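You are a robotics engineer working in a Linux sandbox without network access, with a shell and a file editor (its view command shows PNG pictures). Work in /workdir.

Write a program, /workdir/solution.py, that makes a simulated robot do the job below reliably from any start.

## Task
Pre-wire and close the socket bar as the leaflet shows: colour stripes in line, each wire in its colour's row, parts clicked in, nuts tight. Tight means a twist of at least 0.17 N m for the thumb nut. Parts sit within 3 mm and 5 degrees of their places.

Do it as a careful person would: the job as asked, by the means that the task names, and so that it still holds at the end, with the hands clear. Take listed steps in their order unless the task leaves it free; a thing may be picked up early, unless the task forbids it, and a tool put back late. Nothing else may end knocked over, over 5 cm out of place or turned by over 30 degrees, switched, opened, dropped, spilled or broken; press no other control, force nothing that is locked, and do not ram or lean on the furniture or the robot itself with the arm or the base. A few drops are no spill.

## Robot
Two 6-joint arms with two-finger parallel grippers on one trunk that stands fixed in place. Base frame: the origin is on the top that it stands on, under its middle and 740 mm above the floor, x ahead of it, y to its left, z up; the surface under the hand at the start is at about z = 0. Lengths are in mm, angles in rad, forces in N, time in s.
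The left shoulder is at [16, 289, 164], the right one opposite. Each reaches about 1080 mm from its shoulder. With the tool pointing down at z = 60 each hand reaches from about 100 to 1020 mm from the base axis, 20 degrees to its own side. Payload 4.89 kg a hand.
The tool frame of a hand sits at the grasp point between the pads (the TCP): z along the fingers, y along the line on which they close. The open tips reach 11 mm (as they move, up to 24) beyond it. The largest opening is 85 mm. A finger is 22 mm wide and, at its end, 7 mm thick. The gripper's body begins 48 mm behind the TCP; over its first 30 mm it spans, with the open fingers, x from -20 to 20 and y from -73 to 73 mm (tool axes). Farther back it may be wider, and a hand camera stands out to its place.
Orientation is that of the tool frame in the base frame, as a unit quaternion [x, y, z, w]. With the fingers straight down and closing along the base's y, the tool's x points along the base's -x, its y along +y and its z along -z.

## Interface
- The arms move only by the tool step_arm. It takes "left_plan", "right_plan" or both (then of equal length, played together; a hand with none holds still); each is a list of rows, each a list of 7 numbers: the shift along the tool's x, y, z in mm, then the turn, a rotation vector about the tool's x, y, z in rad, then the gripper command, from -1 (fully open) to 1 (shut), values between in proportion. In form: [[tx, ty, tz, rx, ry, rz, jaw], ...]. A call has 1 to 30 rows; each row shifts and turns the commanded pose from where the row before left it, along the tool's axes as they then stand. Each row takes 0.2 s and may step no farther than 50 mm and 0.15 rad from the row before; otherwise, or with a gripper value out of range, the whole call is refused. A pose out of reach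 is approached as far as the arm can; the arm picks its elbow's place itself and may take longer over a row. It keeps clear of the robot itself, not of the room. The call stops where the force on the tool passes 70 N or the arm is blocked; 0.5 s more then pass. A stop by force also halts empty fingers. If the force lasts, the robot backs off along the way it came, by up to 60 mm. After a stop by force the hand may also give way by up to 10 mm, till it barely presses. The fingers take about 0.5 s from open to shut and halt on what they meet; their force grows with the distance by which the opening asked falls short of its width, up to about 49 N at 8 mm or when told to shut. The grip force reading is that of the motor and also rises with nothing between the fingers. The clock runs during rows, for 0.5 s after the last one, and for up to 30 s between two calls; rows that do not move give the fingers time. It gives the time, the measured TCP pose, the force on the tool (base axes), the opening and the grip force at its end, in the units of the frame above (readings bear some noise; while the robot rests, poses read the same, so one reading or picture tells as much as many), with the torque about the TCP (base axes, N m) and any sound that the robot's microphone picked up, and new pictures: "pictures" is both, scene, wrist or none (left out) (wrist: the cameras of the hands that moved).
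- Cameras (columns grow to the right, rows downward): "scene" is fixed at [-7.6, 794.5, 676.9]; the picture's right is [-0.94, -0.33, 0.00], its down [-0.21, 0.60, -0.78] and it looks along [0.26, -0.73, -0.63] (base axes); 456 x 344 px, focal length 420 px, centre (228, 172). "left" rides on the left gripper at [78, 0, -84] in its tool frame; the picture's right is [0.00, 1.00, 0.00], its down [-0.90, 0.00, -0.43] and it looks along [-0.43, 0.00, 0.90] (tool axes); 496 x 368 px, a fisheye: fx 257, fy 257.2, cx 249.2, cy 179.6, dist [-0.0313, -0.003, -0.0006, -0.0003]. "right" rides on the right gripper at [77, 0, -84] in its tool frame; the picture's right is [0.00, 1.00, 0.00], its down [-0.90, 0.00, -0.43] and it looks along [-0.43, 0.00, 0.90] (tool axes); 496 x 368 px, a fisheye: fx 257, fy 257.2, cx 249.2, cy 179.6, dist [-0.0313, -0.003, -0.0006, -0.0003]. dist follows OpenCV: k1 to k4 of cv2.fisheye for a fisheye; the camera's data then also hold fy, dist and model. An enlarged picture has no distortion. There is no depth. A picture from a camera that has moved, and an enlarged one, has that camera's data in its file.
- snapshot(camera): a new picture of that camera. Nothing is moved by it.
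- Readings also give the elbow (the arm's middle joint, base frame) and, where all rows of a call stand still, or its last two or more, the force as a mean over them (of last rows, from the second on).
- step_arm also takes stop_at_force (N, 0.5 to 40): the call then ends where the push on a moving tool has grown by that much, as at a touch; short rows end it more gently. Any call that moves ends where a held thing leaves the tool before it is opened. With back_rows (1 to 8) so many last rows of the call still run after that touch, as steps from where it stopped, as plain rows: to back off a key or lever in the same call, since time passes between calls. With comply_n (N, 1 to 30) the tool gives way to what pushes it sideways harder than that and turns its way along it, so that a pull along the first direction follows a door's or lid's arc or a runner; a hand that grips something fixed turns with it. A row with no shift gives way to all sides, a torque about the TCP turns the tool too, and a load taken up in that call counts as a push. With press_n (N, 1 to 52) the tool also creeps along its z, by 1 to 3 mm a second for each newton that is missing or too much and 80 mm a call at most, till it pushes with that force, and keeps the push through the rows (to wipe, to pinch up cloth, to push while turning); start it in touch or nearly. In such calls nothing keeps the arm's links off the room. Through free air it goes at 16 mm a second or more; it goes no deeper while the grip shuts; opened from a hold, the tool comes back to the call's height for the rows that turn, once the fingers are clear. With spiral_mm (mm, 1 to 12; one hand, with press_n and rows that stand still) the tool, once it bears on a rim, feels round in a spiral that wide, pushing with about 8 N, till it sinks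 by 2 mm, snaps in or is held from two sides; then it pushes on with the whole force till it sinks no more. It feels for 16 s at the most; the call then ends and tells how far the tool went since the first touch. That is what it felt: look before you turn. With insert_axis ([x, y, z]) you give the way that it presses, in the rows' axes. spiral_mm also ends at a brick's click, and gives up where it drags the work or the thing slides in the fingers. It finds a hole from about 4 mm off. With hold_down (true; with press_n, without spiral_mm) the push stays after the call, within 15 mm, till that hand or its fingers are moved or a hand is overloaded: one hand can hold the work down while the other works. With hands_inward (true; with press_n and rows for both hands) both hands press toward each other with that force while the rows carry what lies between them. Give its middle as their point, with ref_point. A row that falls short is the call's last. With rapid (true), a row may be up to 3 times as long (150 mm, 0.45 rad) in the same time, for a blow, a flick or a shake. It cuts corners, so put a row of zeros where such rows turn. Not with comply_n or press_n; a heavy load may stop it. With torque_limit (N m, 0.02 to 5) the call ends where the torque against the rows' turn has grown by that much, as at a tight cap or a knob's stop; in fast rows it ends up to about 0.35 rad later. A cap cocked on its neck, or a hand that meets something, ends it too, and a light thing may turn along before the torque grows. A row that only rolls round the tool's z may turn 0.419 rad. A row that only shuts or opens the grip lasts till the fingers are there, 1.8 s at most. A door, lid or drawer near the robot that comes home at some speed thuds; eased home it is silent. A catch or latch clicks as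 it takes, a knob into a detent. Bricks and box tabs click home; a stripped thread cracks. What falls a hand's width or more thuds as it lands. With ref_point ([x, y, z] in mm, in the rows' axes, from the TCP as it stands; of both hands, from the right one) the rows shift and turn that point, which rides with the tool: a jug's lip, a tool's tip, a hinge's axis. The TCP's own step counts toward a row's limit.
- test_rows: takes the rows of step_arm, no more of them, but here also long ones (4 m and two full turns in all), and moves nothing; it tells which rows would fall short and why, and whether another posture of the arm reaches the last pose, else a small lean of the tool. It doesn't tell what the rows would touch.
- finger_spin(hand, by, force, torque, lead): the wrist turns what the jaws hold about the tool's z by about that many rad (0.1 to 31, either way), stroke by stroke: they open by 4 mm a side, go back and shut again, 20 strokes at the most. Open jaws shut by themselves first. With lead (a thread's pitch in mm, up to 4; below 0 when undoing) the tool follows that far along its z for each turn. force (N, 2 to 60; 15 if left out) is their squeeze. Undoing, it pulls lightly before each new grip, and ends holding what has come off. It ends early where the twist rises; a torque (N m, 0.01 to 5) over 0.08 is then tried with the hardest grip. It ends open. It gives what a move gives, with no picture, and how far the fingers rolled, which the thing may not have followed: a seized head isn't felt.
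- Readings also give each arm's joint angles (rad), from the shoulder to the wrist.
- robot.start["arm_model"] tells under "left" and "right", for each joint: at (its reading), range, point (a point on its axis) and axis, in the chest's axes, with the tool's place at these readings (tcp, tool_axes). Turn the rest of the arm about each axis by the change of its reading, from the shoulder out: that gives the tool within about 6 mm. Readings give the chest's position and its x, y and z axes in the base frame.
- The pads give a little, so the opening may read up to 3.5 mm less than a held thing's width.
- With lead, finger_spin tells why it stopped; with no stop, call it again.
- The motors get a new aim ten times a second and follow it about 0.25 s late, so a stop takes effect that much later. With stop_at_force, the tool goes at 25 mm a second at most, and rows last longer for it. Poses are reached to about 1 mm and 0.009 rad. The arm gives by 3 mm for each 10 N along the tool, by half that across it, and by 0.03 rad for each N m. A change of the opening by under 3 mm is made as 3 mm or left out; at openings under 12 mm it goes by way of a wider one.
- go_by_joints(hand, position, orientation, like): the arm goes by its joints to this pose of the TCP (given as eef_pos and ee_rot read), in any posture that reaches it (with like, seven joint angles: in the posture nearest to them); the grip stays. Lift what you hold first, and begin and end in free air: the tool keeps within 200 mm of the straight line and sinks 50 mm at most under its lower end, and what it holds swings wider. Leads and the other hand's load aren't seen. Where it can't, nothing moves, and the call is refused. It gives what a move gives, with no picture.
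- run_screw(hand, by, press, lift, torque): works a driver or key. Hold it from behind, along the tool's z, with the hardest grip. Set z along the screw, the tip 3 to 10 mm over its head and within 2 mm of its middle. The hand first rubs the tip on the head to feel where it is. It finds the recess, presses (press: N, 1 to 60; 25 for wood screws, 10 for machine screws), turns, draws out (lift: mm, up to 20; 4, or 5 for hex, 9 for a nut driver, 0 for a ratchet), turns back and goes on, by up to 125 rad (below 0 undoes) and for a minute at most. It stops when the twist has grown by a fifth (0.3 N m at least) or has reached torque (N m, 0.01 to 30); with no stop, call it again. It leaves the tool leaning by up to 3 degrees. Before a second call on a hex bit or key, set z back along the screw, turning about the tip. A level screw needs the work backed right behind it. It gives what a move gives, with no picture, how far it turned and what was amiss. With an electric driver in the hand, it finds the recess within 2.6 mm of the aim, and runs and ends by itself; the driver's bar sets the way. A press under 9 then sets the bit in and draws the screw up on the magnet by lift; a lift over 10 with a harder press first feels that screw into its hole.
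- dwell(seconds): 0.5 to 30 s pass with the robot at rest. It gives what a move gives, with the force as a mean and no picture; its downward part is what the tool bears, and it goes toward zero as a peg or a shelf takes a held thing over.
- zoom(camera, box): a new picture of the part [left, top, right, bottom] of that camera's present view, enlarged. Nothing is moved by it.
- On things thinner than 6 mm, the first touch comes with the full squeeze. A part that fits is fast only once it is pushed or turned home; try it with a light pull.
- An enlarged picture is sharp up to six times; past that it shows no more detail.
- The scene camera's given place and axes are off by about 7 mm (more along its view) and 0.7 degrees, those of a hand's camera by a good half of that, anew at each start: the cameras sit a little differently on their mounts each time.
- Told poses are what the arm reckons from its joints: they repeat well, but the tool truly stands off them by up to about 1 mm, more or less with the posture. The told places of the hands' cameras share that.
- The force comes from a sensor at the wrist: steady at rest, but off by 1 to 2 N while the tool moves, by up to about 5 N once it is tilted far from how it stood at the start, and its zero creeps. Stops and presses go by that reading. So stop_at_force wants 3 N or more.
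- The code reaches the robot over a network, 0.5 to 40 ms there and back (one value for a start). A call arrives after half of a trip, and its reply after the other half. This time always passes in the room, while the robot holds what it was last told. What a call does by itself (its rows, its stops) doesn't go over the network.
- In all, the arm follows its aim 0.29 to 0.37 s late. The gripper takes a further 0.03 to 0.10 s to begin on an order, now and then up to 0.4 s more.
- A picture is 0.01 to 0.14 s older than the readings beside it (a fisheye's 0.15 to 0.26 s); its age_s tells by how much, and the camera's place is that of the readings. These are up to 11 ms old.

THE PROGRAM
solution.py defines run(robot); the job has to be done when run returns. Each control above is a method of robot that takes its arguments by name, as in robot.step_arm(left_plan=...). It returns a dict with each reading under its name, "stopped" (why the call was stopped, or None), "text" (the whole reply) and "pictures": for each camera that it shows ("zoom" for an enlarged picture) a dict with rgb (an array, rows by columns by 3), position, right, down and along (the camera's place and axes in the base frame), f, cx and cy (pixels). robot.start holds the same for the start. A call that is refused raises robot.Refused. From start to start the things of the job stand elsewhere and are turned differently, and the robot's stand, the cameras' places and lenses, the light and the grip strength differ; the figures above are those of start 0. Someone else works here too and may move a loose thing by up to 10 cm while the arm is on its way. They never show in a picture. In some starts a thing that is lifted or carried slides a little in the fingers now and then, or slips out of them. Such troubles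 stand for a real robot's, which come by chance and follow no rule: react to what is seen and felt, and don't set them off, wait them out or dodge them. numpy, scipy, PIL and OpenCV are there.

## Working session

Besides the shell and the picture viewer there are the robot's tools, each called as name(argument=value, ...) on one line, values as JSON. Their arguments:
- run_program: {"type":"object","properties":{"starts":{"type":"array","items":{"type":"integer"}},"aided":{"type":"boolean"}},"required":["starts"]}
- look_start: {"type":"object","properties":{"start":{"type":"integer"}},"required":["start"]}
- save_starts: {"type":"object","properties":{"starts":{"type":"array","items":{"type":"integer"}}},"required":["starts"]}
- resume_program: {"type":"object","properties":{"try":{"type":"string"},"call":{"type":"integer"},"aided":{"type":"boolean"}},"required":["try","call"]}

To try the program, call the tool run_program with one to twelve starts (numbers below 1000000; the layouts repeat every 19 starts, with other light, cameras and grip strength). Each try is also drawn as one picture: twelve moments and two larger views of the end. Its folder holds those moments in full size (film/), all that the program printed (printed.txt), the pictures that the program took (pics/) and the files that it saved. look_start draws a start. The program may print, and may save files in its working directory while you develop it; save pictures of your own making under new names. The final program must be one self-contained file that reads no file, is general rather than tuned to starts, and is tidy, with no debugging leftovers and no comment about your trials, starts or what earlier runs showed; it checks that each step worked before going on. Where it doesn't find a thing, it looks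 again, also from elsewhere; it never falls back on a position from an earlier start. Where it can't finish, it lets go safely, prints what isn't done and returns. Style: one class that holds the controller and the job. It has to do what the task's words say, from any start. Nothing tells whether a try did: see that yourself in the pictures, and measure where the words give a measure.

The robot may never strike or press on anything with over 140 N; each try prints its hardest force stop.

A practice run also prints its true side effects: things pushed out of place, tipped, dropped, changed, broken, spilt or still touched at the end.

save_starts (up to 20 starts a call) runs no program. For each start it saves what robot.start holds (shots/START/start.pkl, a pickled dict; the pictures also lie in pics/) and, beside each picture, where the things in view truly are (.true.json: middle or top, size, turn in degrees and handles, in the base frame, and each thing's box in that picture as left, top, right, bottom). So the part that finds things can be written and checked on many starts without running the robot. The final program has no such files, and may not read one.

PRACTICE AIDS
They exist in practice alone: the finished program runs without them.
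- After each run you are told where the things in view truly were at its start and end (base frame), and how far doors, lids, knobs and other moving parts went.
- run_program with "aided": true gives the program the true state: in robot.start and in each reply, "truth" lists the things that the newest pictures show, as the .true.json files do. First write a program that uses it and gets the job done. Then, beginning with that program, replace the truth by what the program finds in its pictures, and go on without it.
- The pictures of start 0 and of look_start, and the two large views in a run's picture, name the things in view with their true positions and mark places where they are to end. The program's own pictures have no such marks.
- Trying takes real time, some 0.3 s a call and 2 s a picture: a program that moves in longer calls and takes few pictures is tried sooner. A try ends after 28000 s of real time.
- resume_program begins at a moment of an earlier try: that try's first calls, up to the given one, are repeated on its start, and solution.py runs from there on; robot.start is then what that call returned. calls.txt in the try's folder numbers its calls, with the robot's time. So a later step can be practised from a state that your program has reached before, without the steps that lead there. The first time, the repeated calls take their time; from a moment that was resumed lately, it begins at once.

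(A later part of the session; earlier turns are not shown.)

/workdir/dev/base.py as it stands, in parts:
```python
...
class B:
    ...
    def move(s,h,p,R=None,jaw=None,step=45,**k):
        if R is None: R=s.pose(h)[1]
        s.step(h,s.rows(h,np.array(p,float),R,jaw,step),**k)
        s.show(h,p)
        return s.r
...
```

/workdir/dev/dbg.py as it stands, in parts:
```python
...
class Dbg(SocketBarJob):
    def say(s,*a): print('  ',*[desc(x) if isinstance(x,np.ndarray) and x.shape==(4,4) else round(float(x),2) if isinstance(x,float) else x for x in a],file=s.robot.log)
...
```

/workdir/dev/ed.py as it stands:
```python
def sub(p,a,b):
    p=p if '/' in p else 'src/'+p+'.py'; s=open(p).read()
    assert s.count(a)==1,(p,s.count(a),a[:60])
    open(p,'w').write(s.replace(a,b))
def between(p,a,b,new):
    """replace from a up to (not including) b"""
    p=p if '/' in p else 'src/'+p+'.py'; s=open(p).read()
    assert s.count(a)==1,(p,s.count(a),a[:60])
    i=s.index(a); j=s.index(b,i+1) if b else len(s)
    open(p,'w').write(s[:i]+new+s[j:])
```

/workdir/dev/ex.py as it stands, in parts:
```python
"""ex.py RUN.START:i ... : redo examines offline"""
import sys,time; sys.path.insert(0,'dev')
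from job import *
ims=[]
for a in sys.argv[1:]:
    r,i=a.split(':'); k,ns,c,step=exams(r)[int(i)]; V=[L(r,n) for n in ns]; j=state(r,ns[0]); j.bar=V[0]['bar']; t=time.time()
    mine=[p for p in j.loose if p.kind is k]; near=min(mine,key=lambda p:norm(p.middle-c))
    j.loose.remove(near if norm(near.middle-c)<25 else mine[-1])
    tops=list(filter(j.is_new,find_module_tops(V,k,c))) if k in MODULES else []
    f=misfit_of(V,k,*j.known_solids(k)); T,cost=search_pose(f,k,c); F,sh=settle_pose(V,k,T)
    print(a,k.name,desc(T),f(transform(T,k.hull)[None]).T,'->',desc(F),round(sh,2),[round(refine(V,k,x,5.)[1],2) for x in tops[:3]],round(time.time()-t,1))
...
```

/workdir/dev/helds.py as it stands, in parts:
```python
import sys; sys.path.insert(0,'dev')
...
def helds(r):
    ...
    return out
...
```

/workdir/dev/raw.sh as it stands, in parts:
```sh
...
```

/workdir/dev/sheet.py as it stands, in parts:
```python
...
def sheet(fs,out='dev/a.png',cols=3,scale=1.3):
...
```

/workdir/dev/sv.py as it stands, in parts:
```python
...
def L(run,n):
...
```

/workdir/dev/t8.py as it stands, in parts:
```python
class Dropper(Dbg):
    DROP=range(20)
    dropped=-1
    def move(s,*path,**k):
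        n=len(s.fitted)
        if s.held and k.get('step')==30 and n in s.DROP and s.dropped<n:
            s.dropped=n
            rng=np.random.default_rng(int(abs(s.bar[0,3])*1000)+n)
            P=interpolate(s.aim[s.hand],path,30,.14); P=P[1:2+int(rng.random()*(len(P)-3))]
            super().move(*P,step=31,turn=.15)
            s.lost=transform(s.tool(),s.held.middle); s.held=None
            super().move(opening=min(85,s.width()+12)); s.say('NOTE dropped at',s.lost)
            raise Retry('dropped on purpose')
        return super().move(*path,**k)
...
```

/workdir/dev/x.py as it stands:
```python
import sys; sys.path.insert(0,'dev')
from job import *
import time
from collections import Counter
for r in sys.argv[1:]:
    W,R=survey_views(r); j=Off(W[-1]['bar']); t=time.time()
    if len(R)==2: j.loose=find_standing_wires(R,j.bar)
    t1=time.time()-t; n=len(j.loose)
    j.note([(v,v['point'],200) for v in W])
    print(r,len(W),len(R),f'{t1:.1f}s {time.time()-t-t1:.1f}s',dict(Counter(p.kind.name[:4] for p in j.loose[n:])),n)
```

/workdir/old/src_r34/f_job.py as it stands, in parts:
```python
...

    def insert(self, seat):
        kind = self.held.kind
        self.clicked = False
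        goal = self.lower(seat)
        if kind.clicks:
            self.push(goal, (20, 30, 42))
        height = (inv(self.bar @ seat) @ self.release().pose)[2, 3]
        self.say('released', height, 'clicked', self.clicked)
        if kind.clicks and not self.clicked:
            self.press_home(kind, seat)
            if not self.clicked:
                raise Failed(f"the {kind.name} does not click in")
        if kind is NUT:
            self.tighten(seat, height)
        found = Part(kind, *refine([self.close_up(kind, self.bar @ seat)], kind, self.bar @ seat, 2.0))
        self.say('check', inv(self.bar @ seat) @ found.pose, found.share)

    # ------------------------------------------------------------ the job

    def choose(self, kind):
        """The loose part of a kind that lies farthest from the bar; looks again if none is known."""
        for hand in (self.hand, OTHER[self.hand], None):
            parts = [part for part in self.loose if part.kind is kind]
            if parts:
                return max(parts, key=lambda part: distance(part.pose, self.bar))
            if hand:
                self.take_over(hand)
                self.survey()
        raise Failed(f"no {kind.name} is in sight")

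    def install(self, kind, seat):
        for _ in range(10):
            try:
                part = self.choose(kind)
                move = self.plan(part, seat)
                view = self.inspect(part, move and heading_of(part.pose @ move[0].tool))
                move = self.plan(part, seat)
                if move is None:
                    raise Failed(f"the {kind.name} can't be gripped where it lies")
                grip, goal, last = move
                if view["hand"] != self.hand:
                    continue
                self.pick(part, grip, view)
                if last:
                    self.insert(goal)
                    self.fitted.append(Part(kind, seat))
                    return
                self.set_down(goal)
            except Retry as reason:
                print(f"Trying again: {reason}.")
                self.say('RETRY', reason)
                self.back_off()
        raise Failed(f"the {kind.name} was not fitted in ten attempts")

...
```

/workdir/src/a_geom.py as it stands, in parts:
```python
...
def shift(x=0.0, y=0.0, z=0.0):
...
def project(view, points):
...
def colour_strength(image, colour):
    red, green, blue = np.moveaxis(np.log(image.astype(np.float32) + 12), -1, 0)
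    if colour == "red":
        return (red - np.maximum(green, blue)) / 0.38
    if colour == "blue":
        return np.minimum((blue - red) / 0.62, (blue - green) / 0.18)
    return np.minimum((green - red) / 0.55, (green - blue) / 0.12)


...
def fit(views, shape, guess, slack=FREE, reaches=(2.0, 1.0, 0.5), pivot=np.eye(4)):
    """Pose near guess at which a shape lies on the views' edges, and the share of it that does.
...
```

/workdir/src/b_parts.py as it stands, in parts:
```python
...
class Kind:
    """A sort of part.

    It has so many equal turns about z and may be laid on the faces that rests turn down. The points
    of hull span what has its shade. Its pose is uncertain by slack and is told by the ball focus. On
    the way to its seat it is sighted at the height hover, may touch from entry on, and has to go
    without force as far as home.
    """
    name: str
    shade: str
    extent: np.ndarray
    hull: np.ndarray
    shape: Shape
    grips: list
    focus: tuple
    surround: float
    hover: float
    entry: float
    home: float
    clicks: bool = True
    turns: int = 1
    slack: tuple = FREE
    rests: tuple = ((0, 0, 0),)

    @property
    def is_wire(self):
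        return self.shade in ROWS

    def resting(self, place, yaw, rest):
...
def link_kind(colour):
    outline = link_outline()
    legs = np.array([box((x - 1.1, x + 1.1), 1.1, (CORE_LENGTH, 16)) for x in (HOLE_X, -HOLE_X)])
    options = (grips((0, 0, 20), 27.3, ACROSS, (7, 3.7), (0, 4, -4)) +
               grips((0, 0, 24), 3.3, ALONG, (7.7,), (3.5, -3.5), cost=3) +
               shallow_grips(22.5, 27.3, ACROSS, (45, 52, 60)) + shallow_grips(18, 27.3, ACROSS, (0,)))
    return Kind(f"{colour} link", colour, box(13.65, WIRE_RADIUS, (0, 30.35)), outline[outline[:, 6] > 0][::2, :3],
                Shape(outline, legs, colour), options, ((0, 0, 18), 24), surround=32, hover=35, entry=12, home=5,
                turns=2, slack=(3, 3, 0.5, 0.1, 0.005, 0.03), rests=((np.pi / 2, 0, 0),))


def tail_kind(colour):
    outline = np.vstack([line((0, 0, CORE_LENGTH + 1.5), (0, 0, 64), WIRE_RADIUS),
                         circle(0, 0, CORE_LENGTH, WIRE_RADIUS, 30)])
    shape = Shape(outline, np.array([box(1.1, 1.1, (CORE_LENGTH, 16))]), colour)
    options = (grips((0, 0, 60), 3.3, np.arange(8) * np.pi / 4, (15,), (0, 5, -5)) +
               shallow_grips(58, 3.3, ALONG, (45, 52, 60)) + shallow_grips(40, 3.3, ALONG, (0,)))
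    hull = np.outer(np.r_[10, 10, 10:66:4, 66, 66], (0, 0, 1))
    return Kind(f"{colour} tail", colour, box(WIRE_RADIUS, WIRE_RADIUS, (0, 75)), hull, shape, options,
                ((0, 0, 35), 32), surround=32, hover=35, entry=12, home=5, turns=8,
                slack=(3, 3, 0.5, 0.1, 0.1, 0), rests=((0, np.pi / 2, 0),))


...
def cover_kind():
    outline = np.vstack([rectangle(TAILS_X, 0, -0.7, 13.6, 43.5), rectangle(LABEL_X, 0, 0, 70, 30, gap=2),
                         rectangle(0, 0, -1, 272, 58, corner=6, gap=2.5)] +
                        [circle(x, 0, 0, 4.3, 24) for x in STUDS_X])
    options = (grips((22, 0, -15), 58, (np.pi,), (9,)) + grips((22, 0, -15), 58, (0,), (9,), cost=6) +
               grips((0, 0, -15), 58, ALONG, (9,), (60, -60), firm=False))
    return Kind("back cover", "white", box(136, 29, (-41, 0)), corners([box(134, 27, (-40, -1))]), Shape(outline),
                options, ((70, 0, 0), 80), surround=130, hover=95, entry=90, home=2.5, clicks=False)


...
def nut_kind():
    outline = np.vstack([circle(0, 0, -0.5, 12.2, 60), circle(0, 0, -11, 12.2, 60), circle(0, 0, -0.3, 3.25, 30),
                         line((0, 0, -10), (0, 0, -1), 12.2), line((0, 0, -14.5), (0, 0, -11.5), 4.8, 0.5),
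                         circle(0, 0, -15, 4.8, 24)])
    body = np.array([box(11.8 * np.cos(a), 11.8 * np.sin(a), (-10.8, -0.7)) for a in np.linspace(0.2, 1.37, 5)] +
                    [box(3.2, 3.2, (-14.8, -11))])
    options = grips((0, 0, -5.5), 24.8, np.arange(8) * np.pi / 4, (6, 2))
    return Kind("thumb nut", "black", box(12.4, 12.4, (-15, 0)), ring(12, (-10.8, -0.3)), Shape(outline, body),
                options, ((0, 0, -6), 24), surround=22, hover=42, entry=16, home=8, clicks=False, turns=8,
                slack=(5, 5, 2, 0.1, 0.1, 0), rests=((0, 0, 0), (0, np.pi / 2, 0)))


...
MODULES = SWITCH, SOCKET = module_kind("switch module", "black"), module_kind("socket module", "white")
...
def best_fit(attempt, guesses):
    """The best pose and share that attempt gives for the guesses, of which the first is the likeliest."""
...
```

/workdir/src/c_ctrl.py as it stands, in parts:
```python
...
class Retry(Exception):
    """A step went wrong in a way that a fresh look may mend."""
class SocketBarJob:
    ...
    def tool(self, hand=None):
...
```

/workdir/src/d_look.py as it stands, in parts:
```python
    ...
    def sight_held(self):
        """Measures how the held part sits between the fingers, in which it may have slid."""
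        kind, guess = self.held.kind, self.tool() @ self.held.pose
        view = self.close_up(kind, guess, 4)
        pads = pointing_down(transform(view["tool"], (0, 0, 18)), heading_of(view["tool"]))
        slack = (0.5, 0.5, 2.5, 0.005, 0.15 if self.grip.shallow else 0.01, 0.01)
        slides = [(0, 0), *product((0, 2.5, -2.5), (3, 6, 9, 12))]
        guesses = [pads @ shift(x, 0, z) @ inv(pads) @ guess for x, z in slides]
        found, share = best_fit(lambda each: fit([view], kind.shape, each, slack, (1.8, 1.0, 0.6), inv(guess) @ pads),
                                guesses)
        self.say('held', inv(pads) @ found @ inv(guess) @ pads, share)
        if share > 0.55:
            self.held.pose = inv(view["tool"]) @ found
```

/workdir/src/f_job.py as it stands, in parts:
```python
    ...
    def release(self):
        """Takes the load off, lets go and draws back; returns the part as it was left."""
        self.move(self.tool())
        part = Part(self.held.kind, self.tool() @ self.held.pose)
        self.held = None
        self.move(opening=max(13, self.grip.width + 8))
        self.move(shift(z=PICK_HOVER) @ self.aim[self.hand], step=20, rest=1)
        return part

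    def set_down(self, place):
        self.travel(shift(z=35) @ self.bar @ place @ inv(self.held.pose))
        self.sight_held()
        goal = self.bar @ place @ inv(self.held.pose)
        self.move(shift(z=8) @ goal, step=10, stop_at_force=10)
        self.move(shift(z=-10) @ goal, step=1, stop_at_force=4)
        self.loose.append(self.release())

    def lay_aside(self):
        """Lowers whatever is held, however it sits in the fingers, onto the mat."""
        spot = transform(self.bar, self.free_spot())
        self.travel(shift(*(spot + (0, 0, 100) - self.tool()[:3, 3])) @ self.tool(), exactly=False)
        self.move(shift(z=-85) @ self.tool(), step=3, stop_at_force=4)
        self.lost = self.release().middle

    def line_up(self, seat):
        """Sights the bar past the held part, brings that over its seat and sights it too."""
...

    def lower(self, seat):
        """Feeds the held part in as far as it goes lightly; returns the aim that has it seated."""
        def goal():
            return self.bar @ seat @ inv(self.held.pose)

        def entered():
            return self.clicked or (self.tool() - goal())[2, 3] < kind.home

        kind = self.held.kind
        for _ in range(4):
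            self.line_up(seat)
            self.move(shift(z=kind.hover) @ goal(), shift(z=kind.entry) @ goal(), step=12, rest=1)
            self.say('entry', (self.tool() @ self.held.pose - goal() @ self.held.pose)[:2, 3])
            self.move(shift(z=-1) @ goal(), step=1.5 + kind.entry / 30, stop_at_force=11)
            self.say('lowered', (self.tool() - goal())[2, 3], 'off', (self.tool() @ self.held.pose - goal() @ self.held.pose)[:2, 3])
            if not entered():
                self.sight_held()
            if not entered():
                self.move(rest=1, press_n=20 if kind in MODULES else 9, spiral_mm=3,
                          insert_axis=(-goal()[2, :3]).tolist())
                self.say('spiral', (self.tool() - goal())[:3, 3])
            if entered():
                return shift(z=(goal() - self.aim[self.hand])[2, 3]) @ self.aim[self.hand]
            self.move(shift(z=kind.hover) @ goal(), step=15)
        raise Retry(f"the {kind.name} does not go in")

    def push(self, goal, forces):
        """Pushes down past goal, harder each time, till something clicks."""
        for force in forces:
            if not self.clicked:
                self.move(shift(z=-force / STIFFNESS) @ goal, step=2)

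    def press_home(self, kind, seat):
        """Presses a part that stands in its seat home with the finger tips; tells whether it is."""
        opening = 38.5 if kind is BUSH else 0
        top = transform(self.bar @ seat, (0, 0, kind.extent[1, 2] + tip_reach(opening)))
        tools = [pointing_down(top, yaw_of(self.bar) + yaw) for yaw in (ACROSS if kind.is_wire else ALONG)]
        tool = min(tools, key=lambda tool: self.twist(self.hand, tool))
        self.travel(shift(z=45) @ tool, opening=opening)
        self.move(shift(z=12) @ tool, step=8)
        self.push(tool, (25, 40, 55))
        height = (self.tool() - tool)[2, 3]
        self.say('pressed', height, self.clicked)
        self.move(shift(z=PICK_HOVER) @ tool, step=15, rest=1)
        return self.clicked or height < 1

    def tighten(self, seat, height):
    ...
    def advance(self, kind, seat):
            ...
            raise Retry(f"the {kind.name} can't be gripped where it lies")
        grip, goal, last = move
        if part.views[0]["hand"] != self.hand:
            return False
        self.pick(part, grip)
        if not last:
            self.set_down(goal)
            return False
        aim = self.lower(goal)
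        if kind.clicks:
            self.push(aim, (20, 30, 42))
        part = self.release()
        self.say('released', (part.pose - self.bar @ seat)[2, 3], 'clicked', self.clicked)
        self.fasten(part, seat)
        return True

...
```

```bash
cd /workdir && cat > dev/y.py <<'EOF'
import sys; sys.path.insert(0,'dev')
from job import *
from helds import helds
ims=[];row=[]
S=[('42.3',631),('42.3',634)]+[(r,[n for s,n in helds(r) if s==14][0]) for r in ('42.3','42.8','42.0','35.11','35.13')]
for r,n in S:
    v=L(r,n); c=project(v,v['point']).astype(int); im=v['rgb']
    R,G,B=np.moveaxis(np.log(cv2.blur(im,(3,3)).astype(np.float32)+12),-1,0)
    a=(R-np.maximum(G,B))/.38; b=(R+B-2*G)/.38
    f=lambda x:cv2.cvtColor((np.clip(x,0,1.5)*170).astype(np.uint8),cv2.COLOR_GRAY2BGR)
    cr=(lambda x:x) if n in(631,634) else (lambda x:cv2.resize(x[60:260,150:350],im.shape[1::-1]))
    row.append([cr(im[:,:,::-1]),cr(f(a)),cr(f(np.minimum(a,b)))])
sheet([r[i] for i in range(3) for r in row],cols=len(S),scale=.42)
EOF
python3 dev/y.py
```

```text
(no output)
```

View /workdir/dev/a.png

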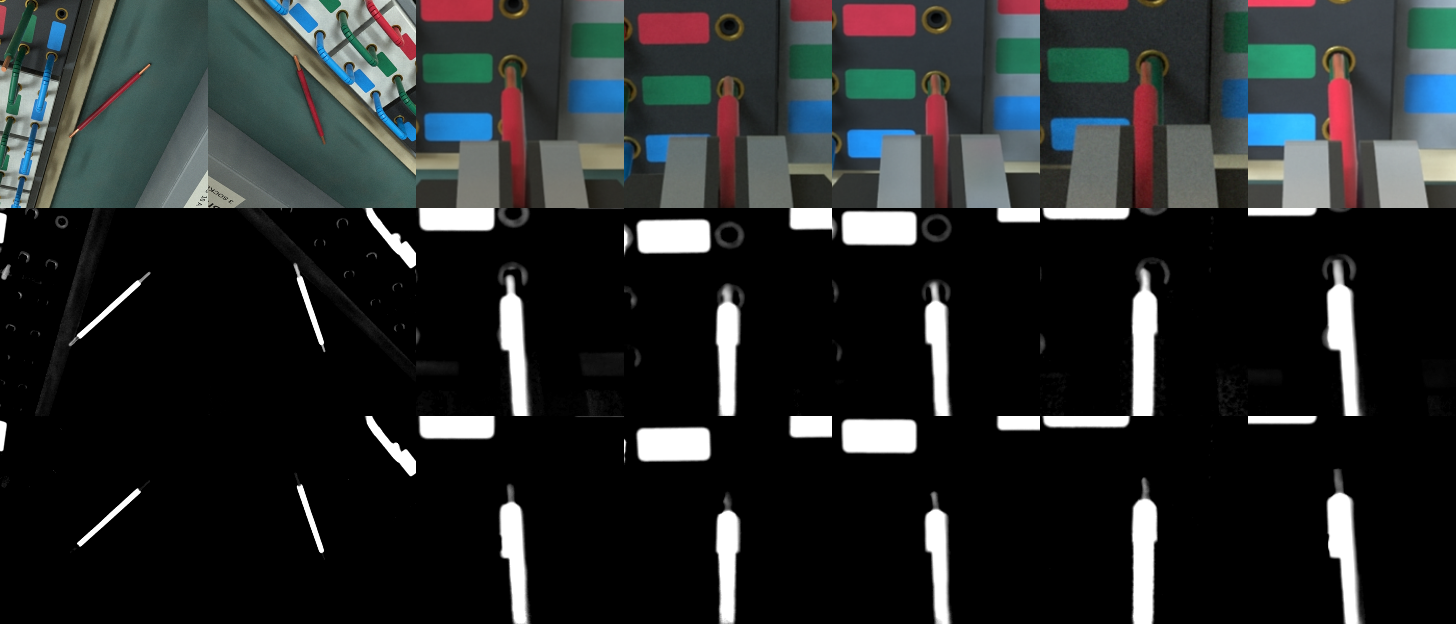

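```bash
cd /workdir && PYTHONPATH=dev python3 - <<'EOP'
from ed import *
sub('a_geom',"return (red - np.maximum(green, blue)) / 0.38","return np.minimum((red - np.maximum(green, blue)) / 0.38, (red + blue - 2 * green) / 0.5)")
sub('d_look',"""        slack = (0.5, 0.5, 2.5, 0.005, 0.15 if self.grip.shallow else 0.01, 0.01)
        slides = [(0, 0), *product((0, 2.5, -2.5), (3, 6, 9, 12))]
        guesses = [pads @ shift(x, 0, z) @ inv(pads) @ guess for x, z in slides]
        found, share = best_fit(lambda each: fit([view], kind.shape, each, slack, (1.8, 1.0, 0.6), inv(guess) @ pads),
                                guesses)
""","""        slack = (0.4 if kind.is_wire else 1.0, 0.5, 2.5, 0.005, 0.15 if self.grip.shallow else 0.01, 0.01)
        found, share = best_fit(lambda each: fit([view], kind.shape, each, slack, (1.8, 1.0, 0.6), inv(guess) @ pads),
                                [shift(z=-slide) @ guess for slide in (0, 3, 6, 9, 12, -3, -6)])
""")
sub('b_parts',"    clicks: bool = True\n","    pushes: tuple = (20, 30, 42)\n")
sub('b_parts',"without force as far as home.\n","without force as far as home; then it is pushed with the forces of pushes till it clicks.\n")
sub('b_parts',"home=2.5, clicks=False)","home=2.5, pushes=())")
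sub('b_parts',"home=8, clicks=False,","home=8, pushes=(),")
sub('b_parts',"""surround=32, hover=35, entry=12, home=5,
                turns=2,""","""surround=32, hover=35, entry=14, home=4,
                pushes=(20, 27), turns=2,""")
sub('b_parts',"""surround=32, hover=35, entry=12, home=5, turns=8,""","""surround=32, hover=35, entry=14, home=4, pushes=(20, 27), turns=8,""")
between('f_job','    def lower(self, seat):','    def push(self','''    def insert(self, seat):
        """Feeds the held part into its seat and pushes it on; a wire is in only once it has clicked."""
        def goal():
            return self.bar @ seat @ inv(self.held.pose)

        def entered():
            return self.clicked or (self.tool() - goal())[2, 3] < kind.home

        def goes_home():
            self.push(shift(z=(goal() - self.aim[self.hand])[2, 3]) @ self.aim[self.hand], kind.pushes)
            self.move(self.tool())
            return self.clicked or not kind.is_wire

        kind = self.held.kind
        for _ in range(4):
            self.line_up(seat)
            self.move(shift(z=kind.hover) @ goal(), shift(z=kind.entry) @ goal(), step=12, rest=1)
            self.say('entry', (self.tool() @ self.held.pose - goal() @ self.held.pose)[:2, 3])
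            self.move(shift(z=-1) @ goal(), step=1.5 + kind.entry / 30, stop_at_force=11)
            self.say('lowered', (self.tool() - goal())[2, 3], 'off', (self.tool() @ self.held.pose - goal() @ self.held.pose)[:2, 3])
            if not (entered() or kind.is_wire):
                self.sight_held()
            if entered() and goes_home():
                return
            self.move(rest=1, press_n=20 if kind.is_wire or kind in MODULES else 9, spiral_mm=3,
                      insert_axis=(-goal()[2, :3]).tolist())
            self.say('spiral', (self.tool() - goal())[:3, 3], self.clicked)
            if entered() and goes_home():
                return
            self.move(shift(z=kind.hover) @ goal(), step=15)
        raise Retry(f"the {kind.name} does not go in")

''')
sub('f_job','''        aim = self.lower(goal)
        if kind.clicks:
            self.push(aim, (20, 30, 42))
''','''        self.insert(goal)
''')
sub('f_job','''        """Takes the load off, lets go and draws back; returns the part as it was left."""
        self.move(self.tool())
''','''        """Lets go and draws back; returns the part as it was left."""
''')
sub('f_job','''        self.move(shift(z=-10) @ goal, step=1, stop_at_force=4)
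''','''        self.move(shift(z=-10) @ goal, step=1, stop_at_force=4)
        self.move(self.tool())
''')
sub('f_job','''step=3, stop_at_force=4)
''','''step=3, stop_at_force=4)
        self.move(self.tool())
''')
sub('f_job',"return self.clicked or height < 1\n","return self.clicked or (not kind.is_wire and -2.5 < height < 1)\n")
EOP
python3 dev/x.py 33.1 33.3 35.7 35.9 35.11 35.15 35.18 && python3 dev/ex.py 42.3:3 && ./mk t8
```

```text
33.1 5 2 1.0s 4.4s {'back': 1, 'sock': 3, 'swit': 1, 'cabl': 1, 'thum': 2} 12
33.3 5 2 1.0s 4.3s {'back': 1, 'sock': 3, 'swit': 1, 'cabl': 1, 'thum': 2} 12
35.7 5 2 1.0s 4.6s {'back': 1, 'swit': 1, 'sock': 3, 'cabl': 1, 'thum': 2} 12
35.9 5 2 1.0s 4.5s {'back': 1, 'swit': 1, 'sock': 3, 'cabl': 1, 'thum': 2} 12
35.11 5 2 1.0s 4.8s {'back': 1, 'sock': 3, 'swit': 1, 'cabl': 1, 'thum': 2} 12
35.15 5 2 1.0s 4.5s {'back': 1, 'swit': 1, 'sock': 3, 'cabl': 1, 'thum': 2} 12
35.18 5 2 1.0s 4.3s {'back': 1, 'swit': 1, 'sock': 3, 'cabl': 1, 'thum': 2} 12
42.3:3 red tail [289.66  13.71  16.12] yaw -29.88 tilt 96.01 [[-0.  0.]] -> [323.43  78.     8.8 ] yaw 62.04 tilt 85.11 0.9 [] 0.4
```

```bash
cd /workdir && sed -i 's/DROP=range(20)/DROP=(4,7,8,11,13,14,15)/' dev/t8.py && ./mk t8 && grep -n "DROP=" solution.py
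```

```text
1737:    DROP=(4,7,8,11,13,14,15)
```

run_program(starts=[2,5,11,13])

```text
start 2: the program ran to its end; ended at 1937 s after 978 calls; force stops 0; side effects: none; picture: runs/043_start2/film.png
truly, at the start (base frame, mm): back cover middle [390.0, 40.0, 28.0], turned -89.0 degrees; switch module middle [257.0, 221.0, 21.0], turned 0.0 degrees; socket module middle [179.0, 34.0, 21.0], turned -161.0 degrees; socket module middle [184.0, 409.0, 19.0], turned 13.0 degrees; socket module middle [270.0, 342.0, 21.0], turned 55.0 degrees; green link wire middle [231.0, -182.0, 24.0], turned -90.0 degrees; green link wire middle [231.0, -236.0, 24.0], turned -90.0 degrees; green link wire middle [231.0, -290.0, 24.0], turned -90.0 degrees; blue link wire middle [276.0, -182.0, 24.0], turned -90.0 degrees; blue link wire middle [276.0, -236.0, 24.0], turned -90.0 degrees; blue link wire middle [276.0, -290.0, 24.0], turned -90.0 degrees; red link wire middle [186.0, -182.0, 24.0], turned -90.0 degrees; red link wire middle [186.0, -236.0, 24.0], turned -90.0 degrees; red link wire middle [186.0, -290.0, 24.0], turned -90.0 degrees; red tail wire middle [183.0, -330.0, 45.0], turned -90.0 degrees; green tail wire middle [228.0, -331.0, 45.0], turned -90.0 degrees
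truly, at the end (base frame, mm): back cover middle [390.0, 40.0, 28.0], turned -89.0 degrees; switch module middle [250.0, 93.0, 22.0], turned -90.0 degrees; socket module middle [250.0, -3.0, 22.0], turned -90.0 degrees; socket module middle [184.0, 410.0, 19.0], turned 13.0 degrees; socket module middle [250.0, 45.0, 22.0], turned -90.0 degrees; green link wire middle [231.0, -182.0, 24.0], turned -90.0 degrees; green link wire middle [231.0, -236.0, 24.0], turned -90.0 degrees; green link wire middle [231.0, -290.0, 24.0], turned -90.0 degrees; blue link wire middle [276.0, -182.0, 24.0], turned -90.0 degrees; blue link wire middle [276.0, -236.0, 24.0], turned -90.0 degrees; blue link wire middle [276.0, -290.0, 24.0], turned -90.0 degrees; red link wire middle [186.0, -182.0, 24.0], turned -90.0 degrees; red link wire middle [186.0, -236.0, 24.0], turned -90.0 degrees; red link wire middle [186.0, -290.0, 24.0], turned -90.0 degrees; red tail wire middle [183.0, -330.0, 45.0], turned -90.0 degrees; green tail wire middle [228.0, -331.0, 45.0], turned -90.0 degrees
Stopped: the socket module could not be fitted. Not fitted: socket module, green link, red link, blue link, green link, green link, red link, red link, blue link, blue link, green tail, red tail, blue tail, back cover, c

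start 5: the program ran to its end; ended at 928 s after 535 calls; force stops 0; side effects: none; picture: runs/043_start5/film.png
truly, at the start (base frame, mm): back cover middle [390.0, 140.0, 28.0], turned -89.0 degrees; switch module middle [200.0, 440.0, 21.0], turned -88.0 degrees; socket module middle [211.0, 340.0, 21.0], turned -57.0 degrees; socket module middle [221.0, 516.0, 18.0], turned 60.0 degrees; socket module middle [304.0, 456.0, 21.0], turned 62.0 degrees; blue link wire middle [275.0, -82.0, 24.0], turned -90.0 degrees; blue link wire middle [275.0, -136.0, 24.0], turned -90.0 degrees; blue link wire middle [275.0, -190.0, 24.0], turned -90.0 degrees; blue tail wire middle [273.0, -230.0, 45.0], turned -90.0 degrees; cable bush middle [386.0, 318.0, 15.0], turned 19.0 degrees; thumb nut middle [411.0, -89.0, 16.0], turned 65.0 degrees; thumb nut middle [341.0, -209.0, 16.0], turned -85.0 degrees; socket bar leaflet middle [572.0, 168.0, 133.0], turned -90.0 degrees
truly, at the end (base frame, mm): back cover middle [390.0, 140.0, 28.0], turned -89.0 degrees; switch module middle [249.0, 191.0, 22.0], turned -90.0 degrees; socket module middle [249.0, 47.0, 22.0], turned -90.0 degrees; socket module middle [249.0, 143.0, 22.0], turned -90.0 degrees; socket module middle [249.0, 95.0, 22.0], turned -90.0 degrees; green link wire middle [210.0, 26.0, 16.0], turned -8.0 degrees; green link wire middle [204.0, -203.0, 19.0], turned -68.0 degrees; blue link wire middle [274.0, -82.0, 24.0], turned -90.0 degrees; blue link wire middle [274.0, -136.0, 24.0], turned -90.0 degrees; blue link wire middle [264.0, 71.0, 41.0], turned -89.0 degrees; red link wire middle [184.0, -82.0, 24.0], turned -90.0 degrees; red link wire middle [184.0, -136.0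, 24.0], turned -90.0 degrees; red tail wire middle [182.0, -230.0, 45.0], turned -90.0 degrees; green tail wire middle [227.0, -230.0, 45.0], turned -90.0 degrees; blue tail wire middle [272.0, -230.0, 45.0], turned -90.0 degrees; cable bush middle [386.0, 318.0, 15.0], turned 19.0 degrees
Stopped: the green link could not be fitted. Not fitted: green link, green link, red link, red link, blue link, blue link, green tail, red tail, blue tail, back cover, cable bush, thumb nut, thumb nut

start 11: the program ran to its end; ended at 1673 s after 918 calls; force stops 0; side effects: none; picture: runs/043_start11/film.png
truly, at the start (base frame, mm): back cover middle [440.0, 140.0, 28.0], turned -89.0 degrees; switch module middle [265.0, 477.0, 21.0], turned -113.0 degrees; socket module middle [219.0, 365.0, 21.0], turned 113.0 degrees; socket module middle [340.0, 469.0, 21.0], turned 85.0 degrees; socket module middle [335.0, 355.0, 21.0], turned -86.0 degrees; green link wire middle [280.0, -82.0, 24.0], turned -90.0 degrees; green link wire middle [280.0, -136.0, 24.0], turned -90.0 degrees; green link wire middle [280.0, -190.0, 24.0], turned -90.0 degrees; blue link wire middle [325.0, -82.0, 24.0], turned -90.0 degrees; blue link wire middle [325.0, -136.0, 24.0], turned -90.0 degrees; blue link wire middle [325.0, -190.0, 24.0], turned -90.0 degrees; red link wire middle [235.0, -82.0, 24.0], turned -90.0 degrees; red link wire middle [235.0, -136.0, 24.0], turned -90.0 degrees; red link wire middle [235.0, -190.0, 24.0], turned -90.0 degrees; red tail wire middle [233.0, -230.0, 45.0], turned -90.0 degrees; green tail wire middle [278.0, -230.0, 45.0], turned -90.0 degrees
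truly, at the end (base frame, mm): back cover middle [440.0, 140.0, 28.0], turned -89.0 degrees; switch module middle [300.0, 193.0, 22.0], turned -90.0 degrees; socket module middle [299.0, 97.0, 22.0], turned -90.0 degrees; socket module middle [300.0, 145.0, 22.0], turned -91.0 degrees; socket module middle [299.0, 49.0, 22.0], turned -90.0 degrees; green link wire middle [300.0, 121.0, 41.0], turned -91.0 degrees; green link wire middle [300.0, 169.0, 41.0], turned -90.0 degrees; green link wire middle [252.0, -29.0, 13.0], turned -172.0 degrees; blue link wire middle [324.0, -82.0, 24.0], turned -90.0 degrees; blue link wire middle [324.0, -136.0, 24.0], turned -90.0 degrees; blue link wire middle [314.0, 73.0, 41.0], turned -90.0 degrees; red link wire middle [234.0, -82.0, 24.0], turned -90.0 degrees; red link wire middle [234.0, -136.0, 24.0], turned -90.0 degrees; red link wire middle [285.0, 121.0, 41.0], turned -90.0 degrees; red tail wire middle [238.0, -229.0, 45.0], turned -88.0 degrees; blue tail wire middle [322.0, -230.0, 45.0], turned -90.0 degrees
Stopped: the green link could not be fitted. Not fitted: green link, red link, red link, blue link, blue link, green tail, red tail, blue tail, back cover, cable bush, thumb nut, thumb nut

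start 13: the program ran to its end; ended at 1718 s after 955 calls; force stops 0; side effects: none; picture: runs/043_start13/film.png
truly, at the start (base frame, mm): back cover middle [413.0, 89.0, 28.0], turned 76.0 degrees; switch module middle [250.0, 440.0, 21.0], turned -88.0 degrees; socket module middle [210.0, 240.0, 21.0], turned 49.0 degrees; socket module middle [259.0, 512.0, 19.0], turned 52.0 degrees; socket module middle [352.0, 555.0, 13.0], turned 106.0 degrees; green link wire middle [280.0, -82.0, 24.0], turned -90.0 degrees; green link wire middle [280.0, -136.0, 24.0], turned -90.0 degrees; green link wire middle [280.0, -190.0, 24.0], turned -90.0 degrees; blue link wire middle [325.0, -82.0, 24.0], turned -90.0 degrees; blue link wire middle [325.0, -136.0, 24.0], turned -90.0 degrees; blue link wire middle [325.0, -190.0, 24.0], turned -90.0 degrees; red link wire middle [235.0, -82.0, 24.0], turned -90.0 degrees; red link wire middle [235.0, -136.0, 24.0], turned -90.0 degrees; red link wire middle [235.0, -190.0, 24.0], turned -90.0 degrees; red tail wire middle [233.0, -230.0, 45.0], turned -90.0 degrees; green tail wire middle [278.0, -230.0, 45.0], turned -90.0 degrees
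truly, at the end (base frame, mm): back cover middle [413.0, 90.0, 28.0], turned 76.0 degrees; switch module middle [300.0, 193.0, 22.0], turned -90.0 degrees; socket module middle [300.0, 49.0, 22.0], turned -90.0 degrees; socket module middle [300.0, 97.0, 22.0], turned -90.0 degrees; socket module middle [300.0, 145.0, 22.0], turned -90.0 degrees; green link wire middle [300.0, 121.0, 41.0], turned -90.0 degrees; green link wire middle [300.0, 169.0, 41.0], turned -90.0 degrees; green link wire middle [368.0, 210.0, 10.0], turned -67.0 degrees; blue link wire middle [324.0, -81.0, 24.0], turned -90.0 degrees; blue link wire middle [324.0, -135.0, 24.0], turned -90.0 degrees; blue link wire middle [315.0, 73.0, 41.0], turned -90.0 degrees; red link wire middle [236.0, -80.0, 24.0], turned -90.0 degrees; red link wire middle [234.0, -134.0, 24.0], turned -90.0 degrees; red link wire middle [285.0, 121.0, 41.0], turned -90.0 degrees; red tail wire middle [232.0, -228.0, 45.0], turned -90.0 degrees; green tail wire middle [277.0, -228.0, 45.0], turned -90.0 degrees
Stopped: no green link is in sight. Not fitted: green link, red link, red link, blue link, blue link, green tail, red tail, blue tail, back cover, cable bush, thumb nut, thumb nut
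```

```bash
cd /workdir && python3 dev/an.py 43.2 150 22; python3 dev/an.py 43.5 150 45
```

```text
## 2 layout 2
  0/90 bar [-0. 0. 0.] r[0. 0.] yaw 0.00 0.0
  1/104 inspect socket module [174.75 430.52 10.03] r[0. 0.] yaw -166.75 0.47 d 21.33
  1/113 examine socket module [183.73 413.37 31.93] r[15.23 -3.52] yaw -166.64 misfit -1 share 1.0 from [181.71 416.71 11.71]
  1/129 RETRY the socket module can't be gripped where it lies
  2/173 bar [-0. -0. 0.] r[0. 0.] yaw 0.00 0.0
  3/211 examine socket module [183.48 413.24 31.67] r[15.09 -3.67] yaw -166.70 misfit 0.29 share 0.94 from [183.76 409.87 19.41]
  3/234 RETRY the socket module can't be gripped where it lies
  3/268 examine socket module [183.77 413.23 31.77] r[15.08 -3.58] yaw -166.71 misfit 0.28 share 0.94 from [183.48 409.76 19.14]
  3/291 RETRY the socket module can't be gripped where it lies
  3/325 examine socket module [183.81 413.34 31.85] r[15. -3.52] yaw -166.72 misfit 0.3 share 0.95 from [183.78 409.76 19.24]
  3/348 RETRY the socket module can't be gripped where it lies
  3/382 examine socket module [183.81 413.27 31.87] r[15.03 -3.53] yaw -166.73 misfit 0.29 share 0.96 from [183.83 409.89 19.31]
  3/405 RETRY the socket module can't be gripped where it lies
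  3/439 examine socket module [183.99 413.36 31.87] r[15. -3.56] yaw -166.73 misfit 0.3 share 0.94 from [183.83 409.81 19.34]
  3/462 RETRY the socket module can't be gripped where it lies
  3/496 examine socket module [183.69 413.35 31.84] r[15.03 -3.59] yaw -166.80 misfit 0.27 share 0.96 from [184. 409.9 19.34]
  3/519 RETRY the socket module can't be gripped where it lies
  3/553 examine socket module [183.72 413.2 31.98] r[15.11 -3.56] yaw -166.73 misfit 0.29 share 0.93 from [183.69 409.88 19.31]
  3/576 RETRY the socket module can't be gripped where it lies
  ... 34
  3/952 examine socket module [183.8 413.33 31.84] r[15.03 -3.61] yaw -166.72 misfit 0.28 share 0.95 from [183.8 409.94 19.37]
  3/975 RETRY the socket module can't be gripped where it lies
  3/975 STOPPED the socket module could not be fitted
## 5 layout 5
  0/73 plan switch module right last False cost 7.06 w 45 lean 0.26 0.26 
  0/79 plan switch module right last False cost 6.73 w 45 lean 0.13 0.13 
  0/111 bar [ 0. -0. 0.] r[0. 0.] yaw 0.00 0.0
  1/129 plan socket module left last False cost 10.54 w 45 lean 0.52 0.52 
  1/134 inspect socket module [209.17 530.51 16.78] r[0. 0.] yaw -121.55 0.44 d 13.92
  1/148 examine socket module [221.25 518.92 31.36] r[ 6.31 -9.62] yaw -120.28 misfit -1 share 0.82 from [218.76 524.18 11.64]
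  1/149 plan socket module left last True cost 7.28 w 45 lean 0.32 0.13 
  1/161 bar [ 0. 0. -0.] r[0. 0.] yaw 0.00 0.0
  4/238 NOTE dropped at [ 230.33 -159.69 105.38]
  4/238 RETRY dropped on purpose
  4/245 strays [ 210.57 -199.3 20.48]
  4/254 examine green link [ 189.64 -208.72 18.84] r[-89.11 0.15] yaw -67.76 misfit 0.02 share 0.88 from [ 210.57 -199.3 20.48]
  4/254 RETRY the green link can't be gripped where it lies
  6/317 entry [-1.24 -0.15]
  7/337 NOTE dropped at [231.57 -48.99 105.34]
  7/337 RETRY dropped on purpose
  7/342 strays [206.27 20.31 10.46]
  7/351 examine green link [210.67 41.02 16.87] r[-88.69 25.09] yaw 173.56 misfit 0.72 share 0.83 from [206.27 20.31 10.46]
  7/354 strays [206.59 19.28 10.46]
  7/364 examine green link [211.2 40.8 16.63] r[-87.92 25.21] yaw 172.62 misfit 0.69 share 0.91 from [206.59 19.28 10.46]
  7/368 strays [207.24 20.23 10.46]
  7/377 examine green link [211.28 40.86 16.49] r[-87.92 25.36] yaw 172.44 misfit 0.67 share 0.88 from [207.24 20.23 10.46]
  7/387 examine green link [ 189.23 -208.67 19.17] r[-89.45 -0.11] yaw -67.70 misfit 0.01 share 0.83 from [ 203.68 -202.98 19.07]
  7/387 RETRY the green link can't be gripped where it lies
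  7/399 examine green link [ 189.3 -208.55 18.88] r[-89.28 0.02] yaw -67.71 misfit 0.0 share 0.93 from [ 203.27 -202.91 19.32]
  7/399 RETRY the green link can't be gripped where it lies
  7/411 examine green link [ 189.11 -208.57 19.08] r[89.6 -0.1] yaw 112.29 misfit 0.02 share 0.81 from [ 203.34 -202.79 19.07]
  7/411 RETRY the green link can't be gripped where it lies
  7/423 examine green link [ 189.35 -208.57 18.84] r[89.66 -0.05] yaw 112.18 misfit -0.0 share 0.92 from [ 203.15 -202.81 19.18]
  7/423 RETRY the green link can't be gripped where it lies
  7/435 examine green link [ 189.17 -208.59 18.9 ] r[89.38 0.08] yaw 112.35 misfit 0.01 share 0.91 from [ 203.41 -202.85 18.93]
  7/435 RETRY the green link can't be gripped where it lies
  7/447 examine green link [ 189.23 -208.53 18.77] r[-89.28 0.3 ] yaw -67.65 misfit 0.0 share 0.97 from [ 203.21 -202.82 19.07]
  7/447 RETRY the green link can't be gripped where it lies
  7/459 examine green link [ 189.21 -208.55 19.12] r[-89.35 -0.18] yaw -67.77 misfit 0.0 share 0.94 from [ 203.26 -202.76 18.96]
  7/459 RETRY the green link can't be gripped where it lies
  7/471 examine green link [ 189.32 -208.73 19.01] r[89.32 0.15] yaw 112.35 misfit 0.01 share 0.94 from [ 203.26 -202.8 19.29]
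  7/471 RETRY the green link can't be gripped where it lies
  7/483 examine green link [ 189.25 -208.63 19.21] r[89.6 0.1] yaw 112.29 misfit 0.0 share 0.97 from [ 203.35 -202.96 19.19]
  7/483 RETRY the green link can't be gripped where it lies
  7/495 examine green link [ 189.38 -208.69 19. ] r[-89.83 0.03] yaw -68.04 misfit -0.0 share 0.94 from [ 203.29 -202.87 19.31]
  7/495 RETRY the green link can't be gripped where it lies
  ... 49
  7/531 examine green link [ 189.21 -208.58 19.1 ] r[89.46 0.02] yaw 112.28 misfit 0.01 share 0.96 from [ 203.28 -202.82 18.92]
  7/531 RETRY the green link can't be gripped where it lies
  7/531 STOPPED the green link could not be fitted
```

```bash
cd /workdir && dev/raw.sh 43.2 211 240 230; python3 dev/sv.py 43.2 4 .6 104-113
```

```text
 examine socket module [183.48 413.24 31.67] r[15.09 -3.67] yaw -166.70 misfit 0.29 share 0.94 from [183.76 409.87 19.41]
#212 test left hand would fall short: row 4, 5, 6 (row 4: the arm would meet the robot's body; short by 17.0 mm and 0.209 rad; another posture of the arm reaches the last pose)
#213 test left hand would fall short: row 4, 5, 6 (row 4: the arm would meet the robot's body; short by 17.0 mm and 0.209 rad; another posture of the arm reaches the last pose)
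#214 test left hand would fall short: row 4, 5, 6 (row 4: the arm would meet the robot's body; short by 17.0 mm and 0.209 rad; another posture of the arm reaches the last pose)
#215 l [309.7, 415.3, 350.2] y30.3 t0.3 F[-0.3, 0.4, 0.3] o85.3 g0.1 
#216 l [-60.8, 192.2, 348.2] y-86.3 t0.3 F[0.2, 0.3, 0.4] o85.3 g0.1 
#217 r [293.3, -309.7, 349.0] y-5.5 t0.2 F[0.4, 0.7, -0.1] o85.3 g0.0 
#218 test right hand would fall short: row 6 (row 6: the arm would meet the robot's body; short by 50.0 mm and 0.0 rad; no clear posture reaches the last pose from here; it does with the tool turned by [-0.07, 
#219 test right hand would fall short: row 6 (row 6: the arm would meet the robot's body; short by 49.0 mm and 0.0 rad; no clear posture reaches the last pose from here; it does with the tool turned by [-0.07, 
#220 test right hand would fall short: row 5, 6 (row 5: the arm would meet the other arm; short by 10.0 mm and 0.0 rad; no clear posture reaches the last pose from here)
#221 test right hand would fall short: row 5, 6 (row 5: the arm would meet the other arm; short by 10.0 mm and 0.0 rad; no clear posture reaches the last pose from here)
#222 r [-57.4, -193.2, 349.2] y86.1 t0.3 F[1.0, -0.3, -0.3] o85.3 g0.1 
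#223 l [290.4, 308.5, 350.5] y5.4 t0.3 F[-0.4, 0.7, 0.1] o85.3 g0.1 
#224 test left hand would fall short: row 4, 5, 6 (row 4: the arm would meet the robot's body; short by 15.0 mm and 0.192 rad; another posture of the arm reaches the last pose)
#225 test left hand would fall short: row 4, 5, 6 (row 4: the arm would meet the robot's body; short by 15.0 mm and 0.192 rad; another posture of the arm reaches the last pose)
#226 l [-61.3, 192.2, 348.2] y-86.1 t0.5 F[0.3, 0.1, 0.4] o85.3 g0.0 
#227 r [293.3, -309.1, 348.7] y-5.5 t0.2 F[0.7, 1.0, -0.3] o85.3 g0.0 
#228 test right hand would fall short: row 6 (row 6: the arm would meet the robot's body; short by 52.0 mm and 0.0 rad; no clear posture reaches the last pose from here; it does with the tool turned by [-0.07, 
#229 test right hand would fall short: row 6 (row 6: the arm would meet the robot's body; short by 55.0 mm and 0.0 rad; no clear posture reaches the last pose from here; it does with the tool turned by [-0.035,
#230 test right hand would fall short: row 6 (row 6: the arm would meet the robot's body; short by 49.0 mm and 0.0 rad; no clear posture reaches the last pose from here; it does with the tool turned by [-0.07, 
#231 test right hand would fall short: row 6 (row 6: the arm would meet the robot's body; short by 54.0 mm and 0.0 rad; no clear posture reaches the last pose from here; it does with the tool turned by [-0.035,
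#232 r [-57.9, -192.6, 348.7] y86.0 t0.2 F[1.4, -0.2, -0.5] o85.3 g0.1 
#233 l [290.1, 307.9, 350.5] y5.6 t0.6 F[-0.2, 0.1, 0.1] o85.3 g0.1 
#234 test left hand would fall short: row 4, 5, 6 (row 4: the arm would meet the robot's body; short by 15.0 mm and 0.192 rad; another posture of the arm reaches the last pose)
 RETRY the socket module can't be gripped where it lies
#235 l [289.9, 307.8, 350.5] y5.5 t0.6 F[-0.2, 0.2, 0.2] o85.3 g0.1 
#236 l [287.6, 307.2, 350.7] y5.2 t1.1 F[-0.1, 0.1, 0.4] o85.3 g0.0 
#237 test left hand would fall short: row 4, 5, 6 (row 4: the arm would meet the robot's body; short by 39.0 mm and 0.14 rad; another posture of the arm reaches the last pose)
#238 test left hand would fall short: row 4, 5, 6 (row 4: the arm would meet the robot's body; short by 39.0 mm and 0.14 rad; another posture of the arm reaches the last pose)
#239 test left hand would fall short: row 4, 5, 6 (row 4: the arm would meet the robot's body; short by 39.0 mm and 0.14 rad; another posture of the arm reaches the last pose)
#240 l [-60.6, 191.4, 348.6] y-86.1 t0.6 F[0.4, -0.2, 0.2] o85.3 g0.1 
```

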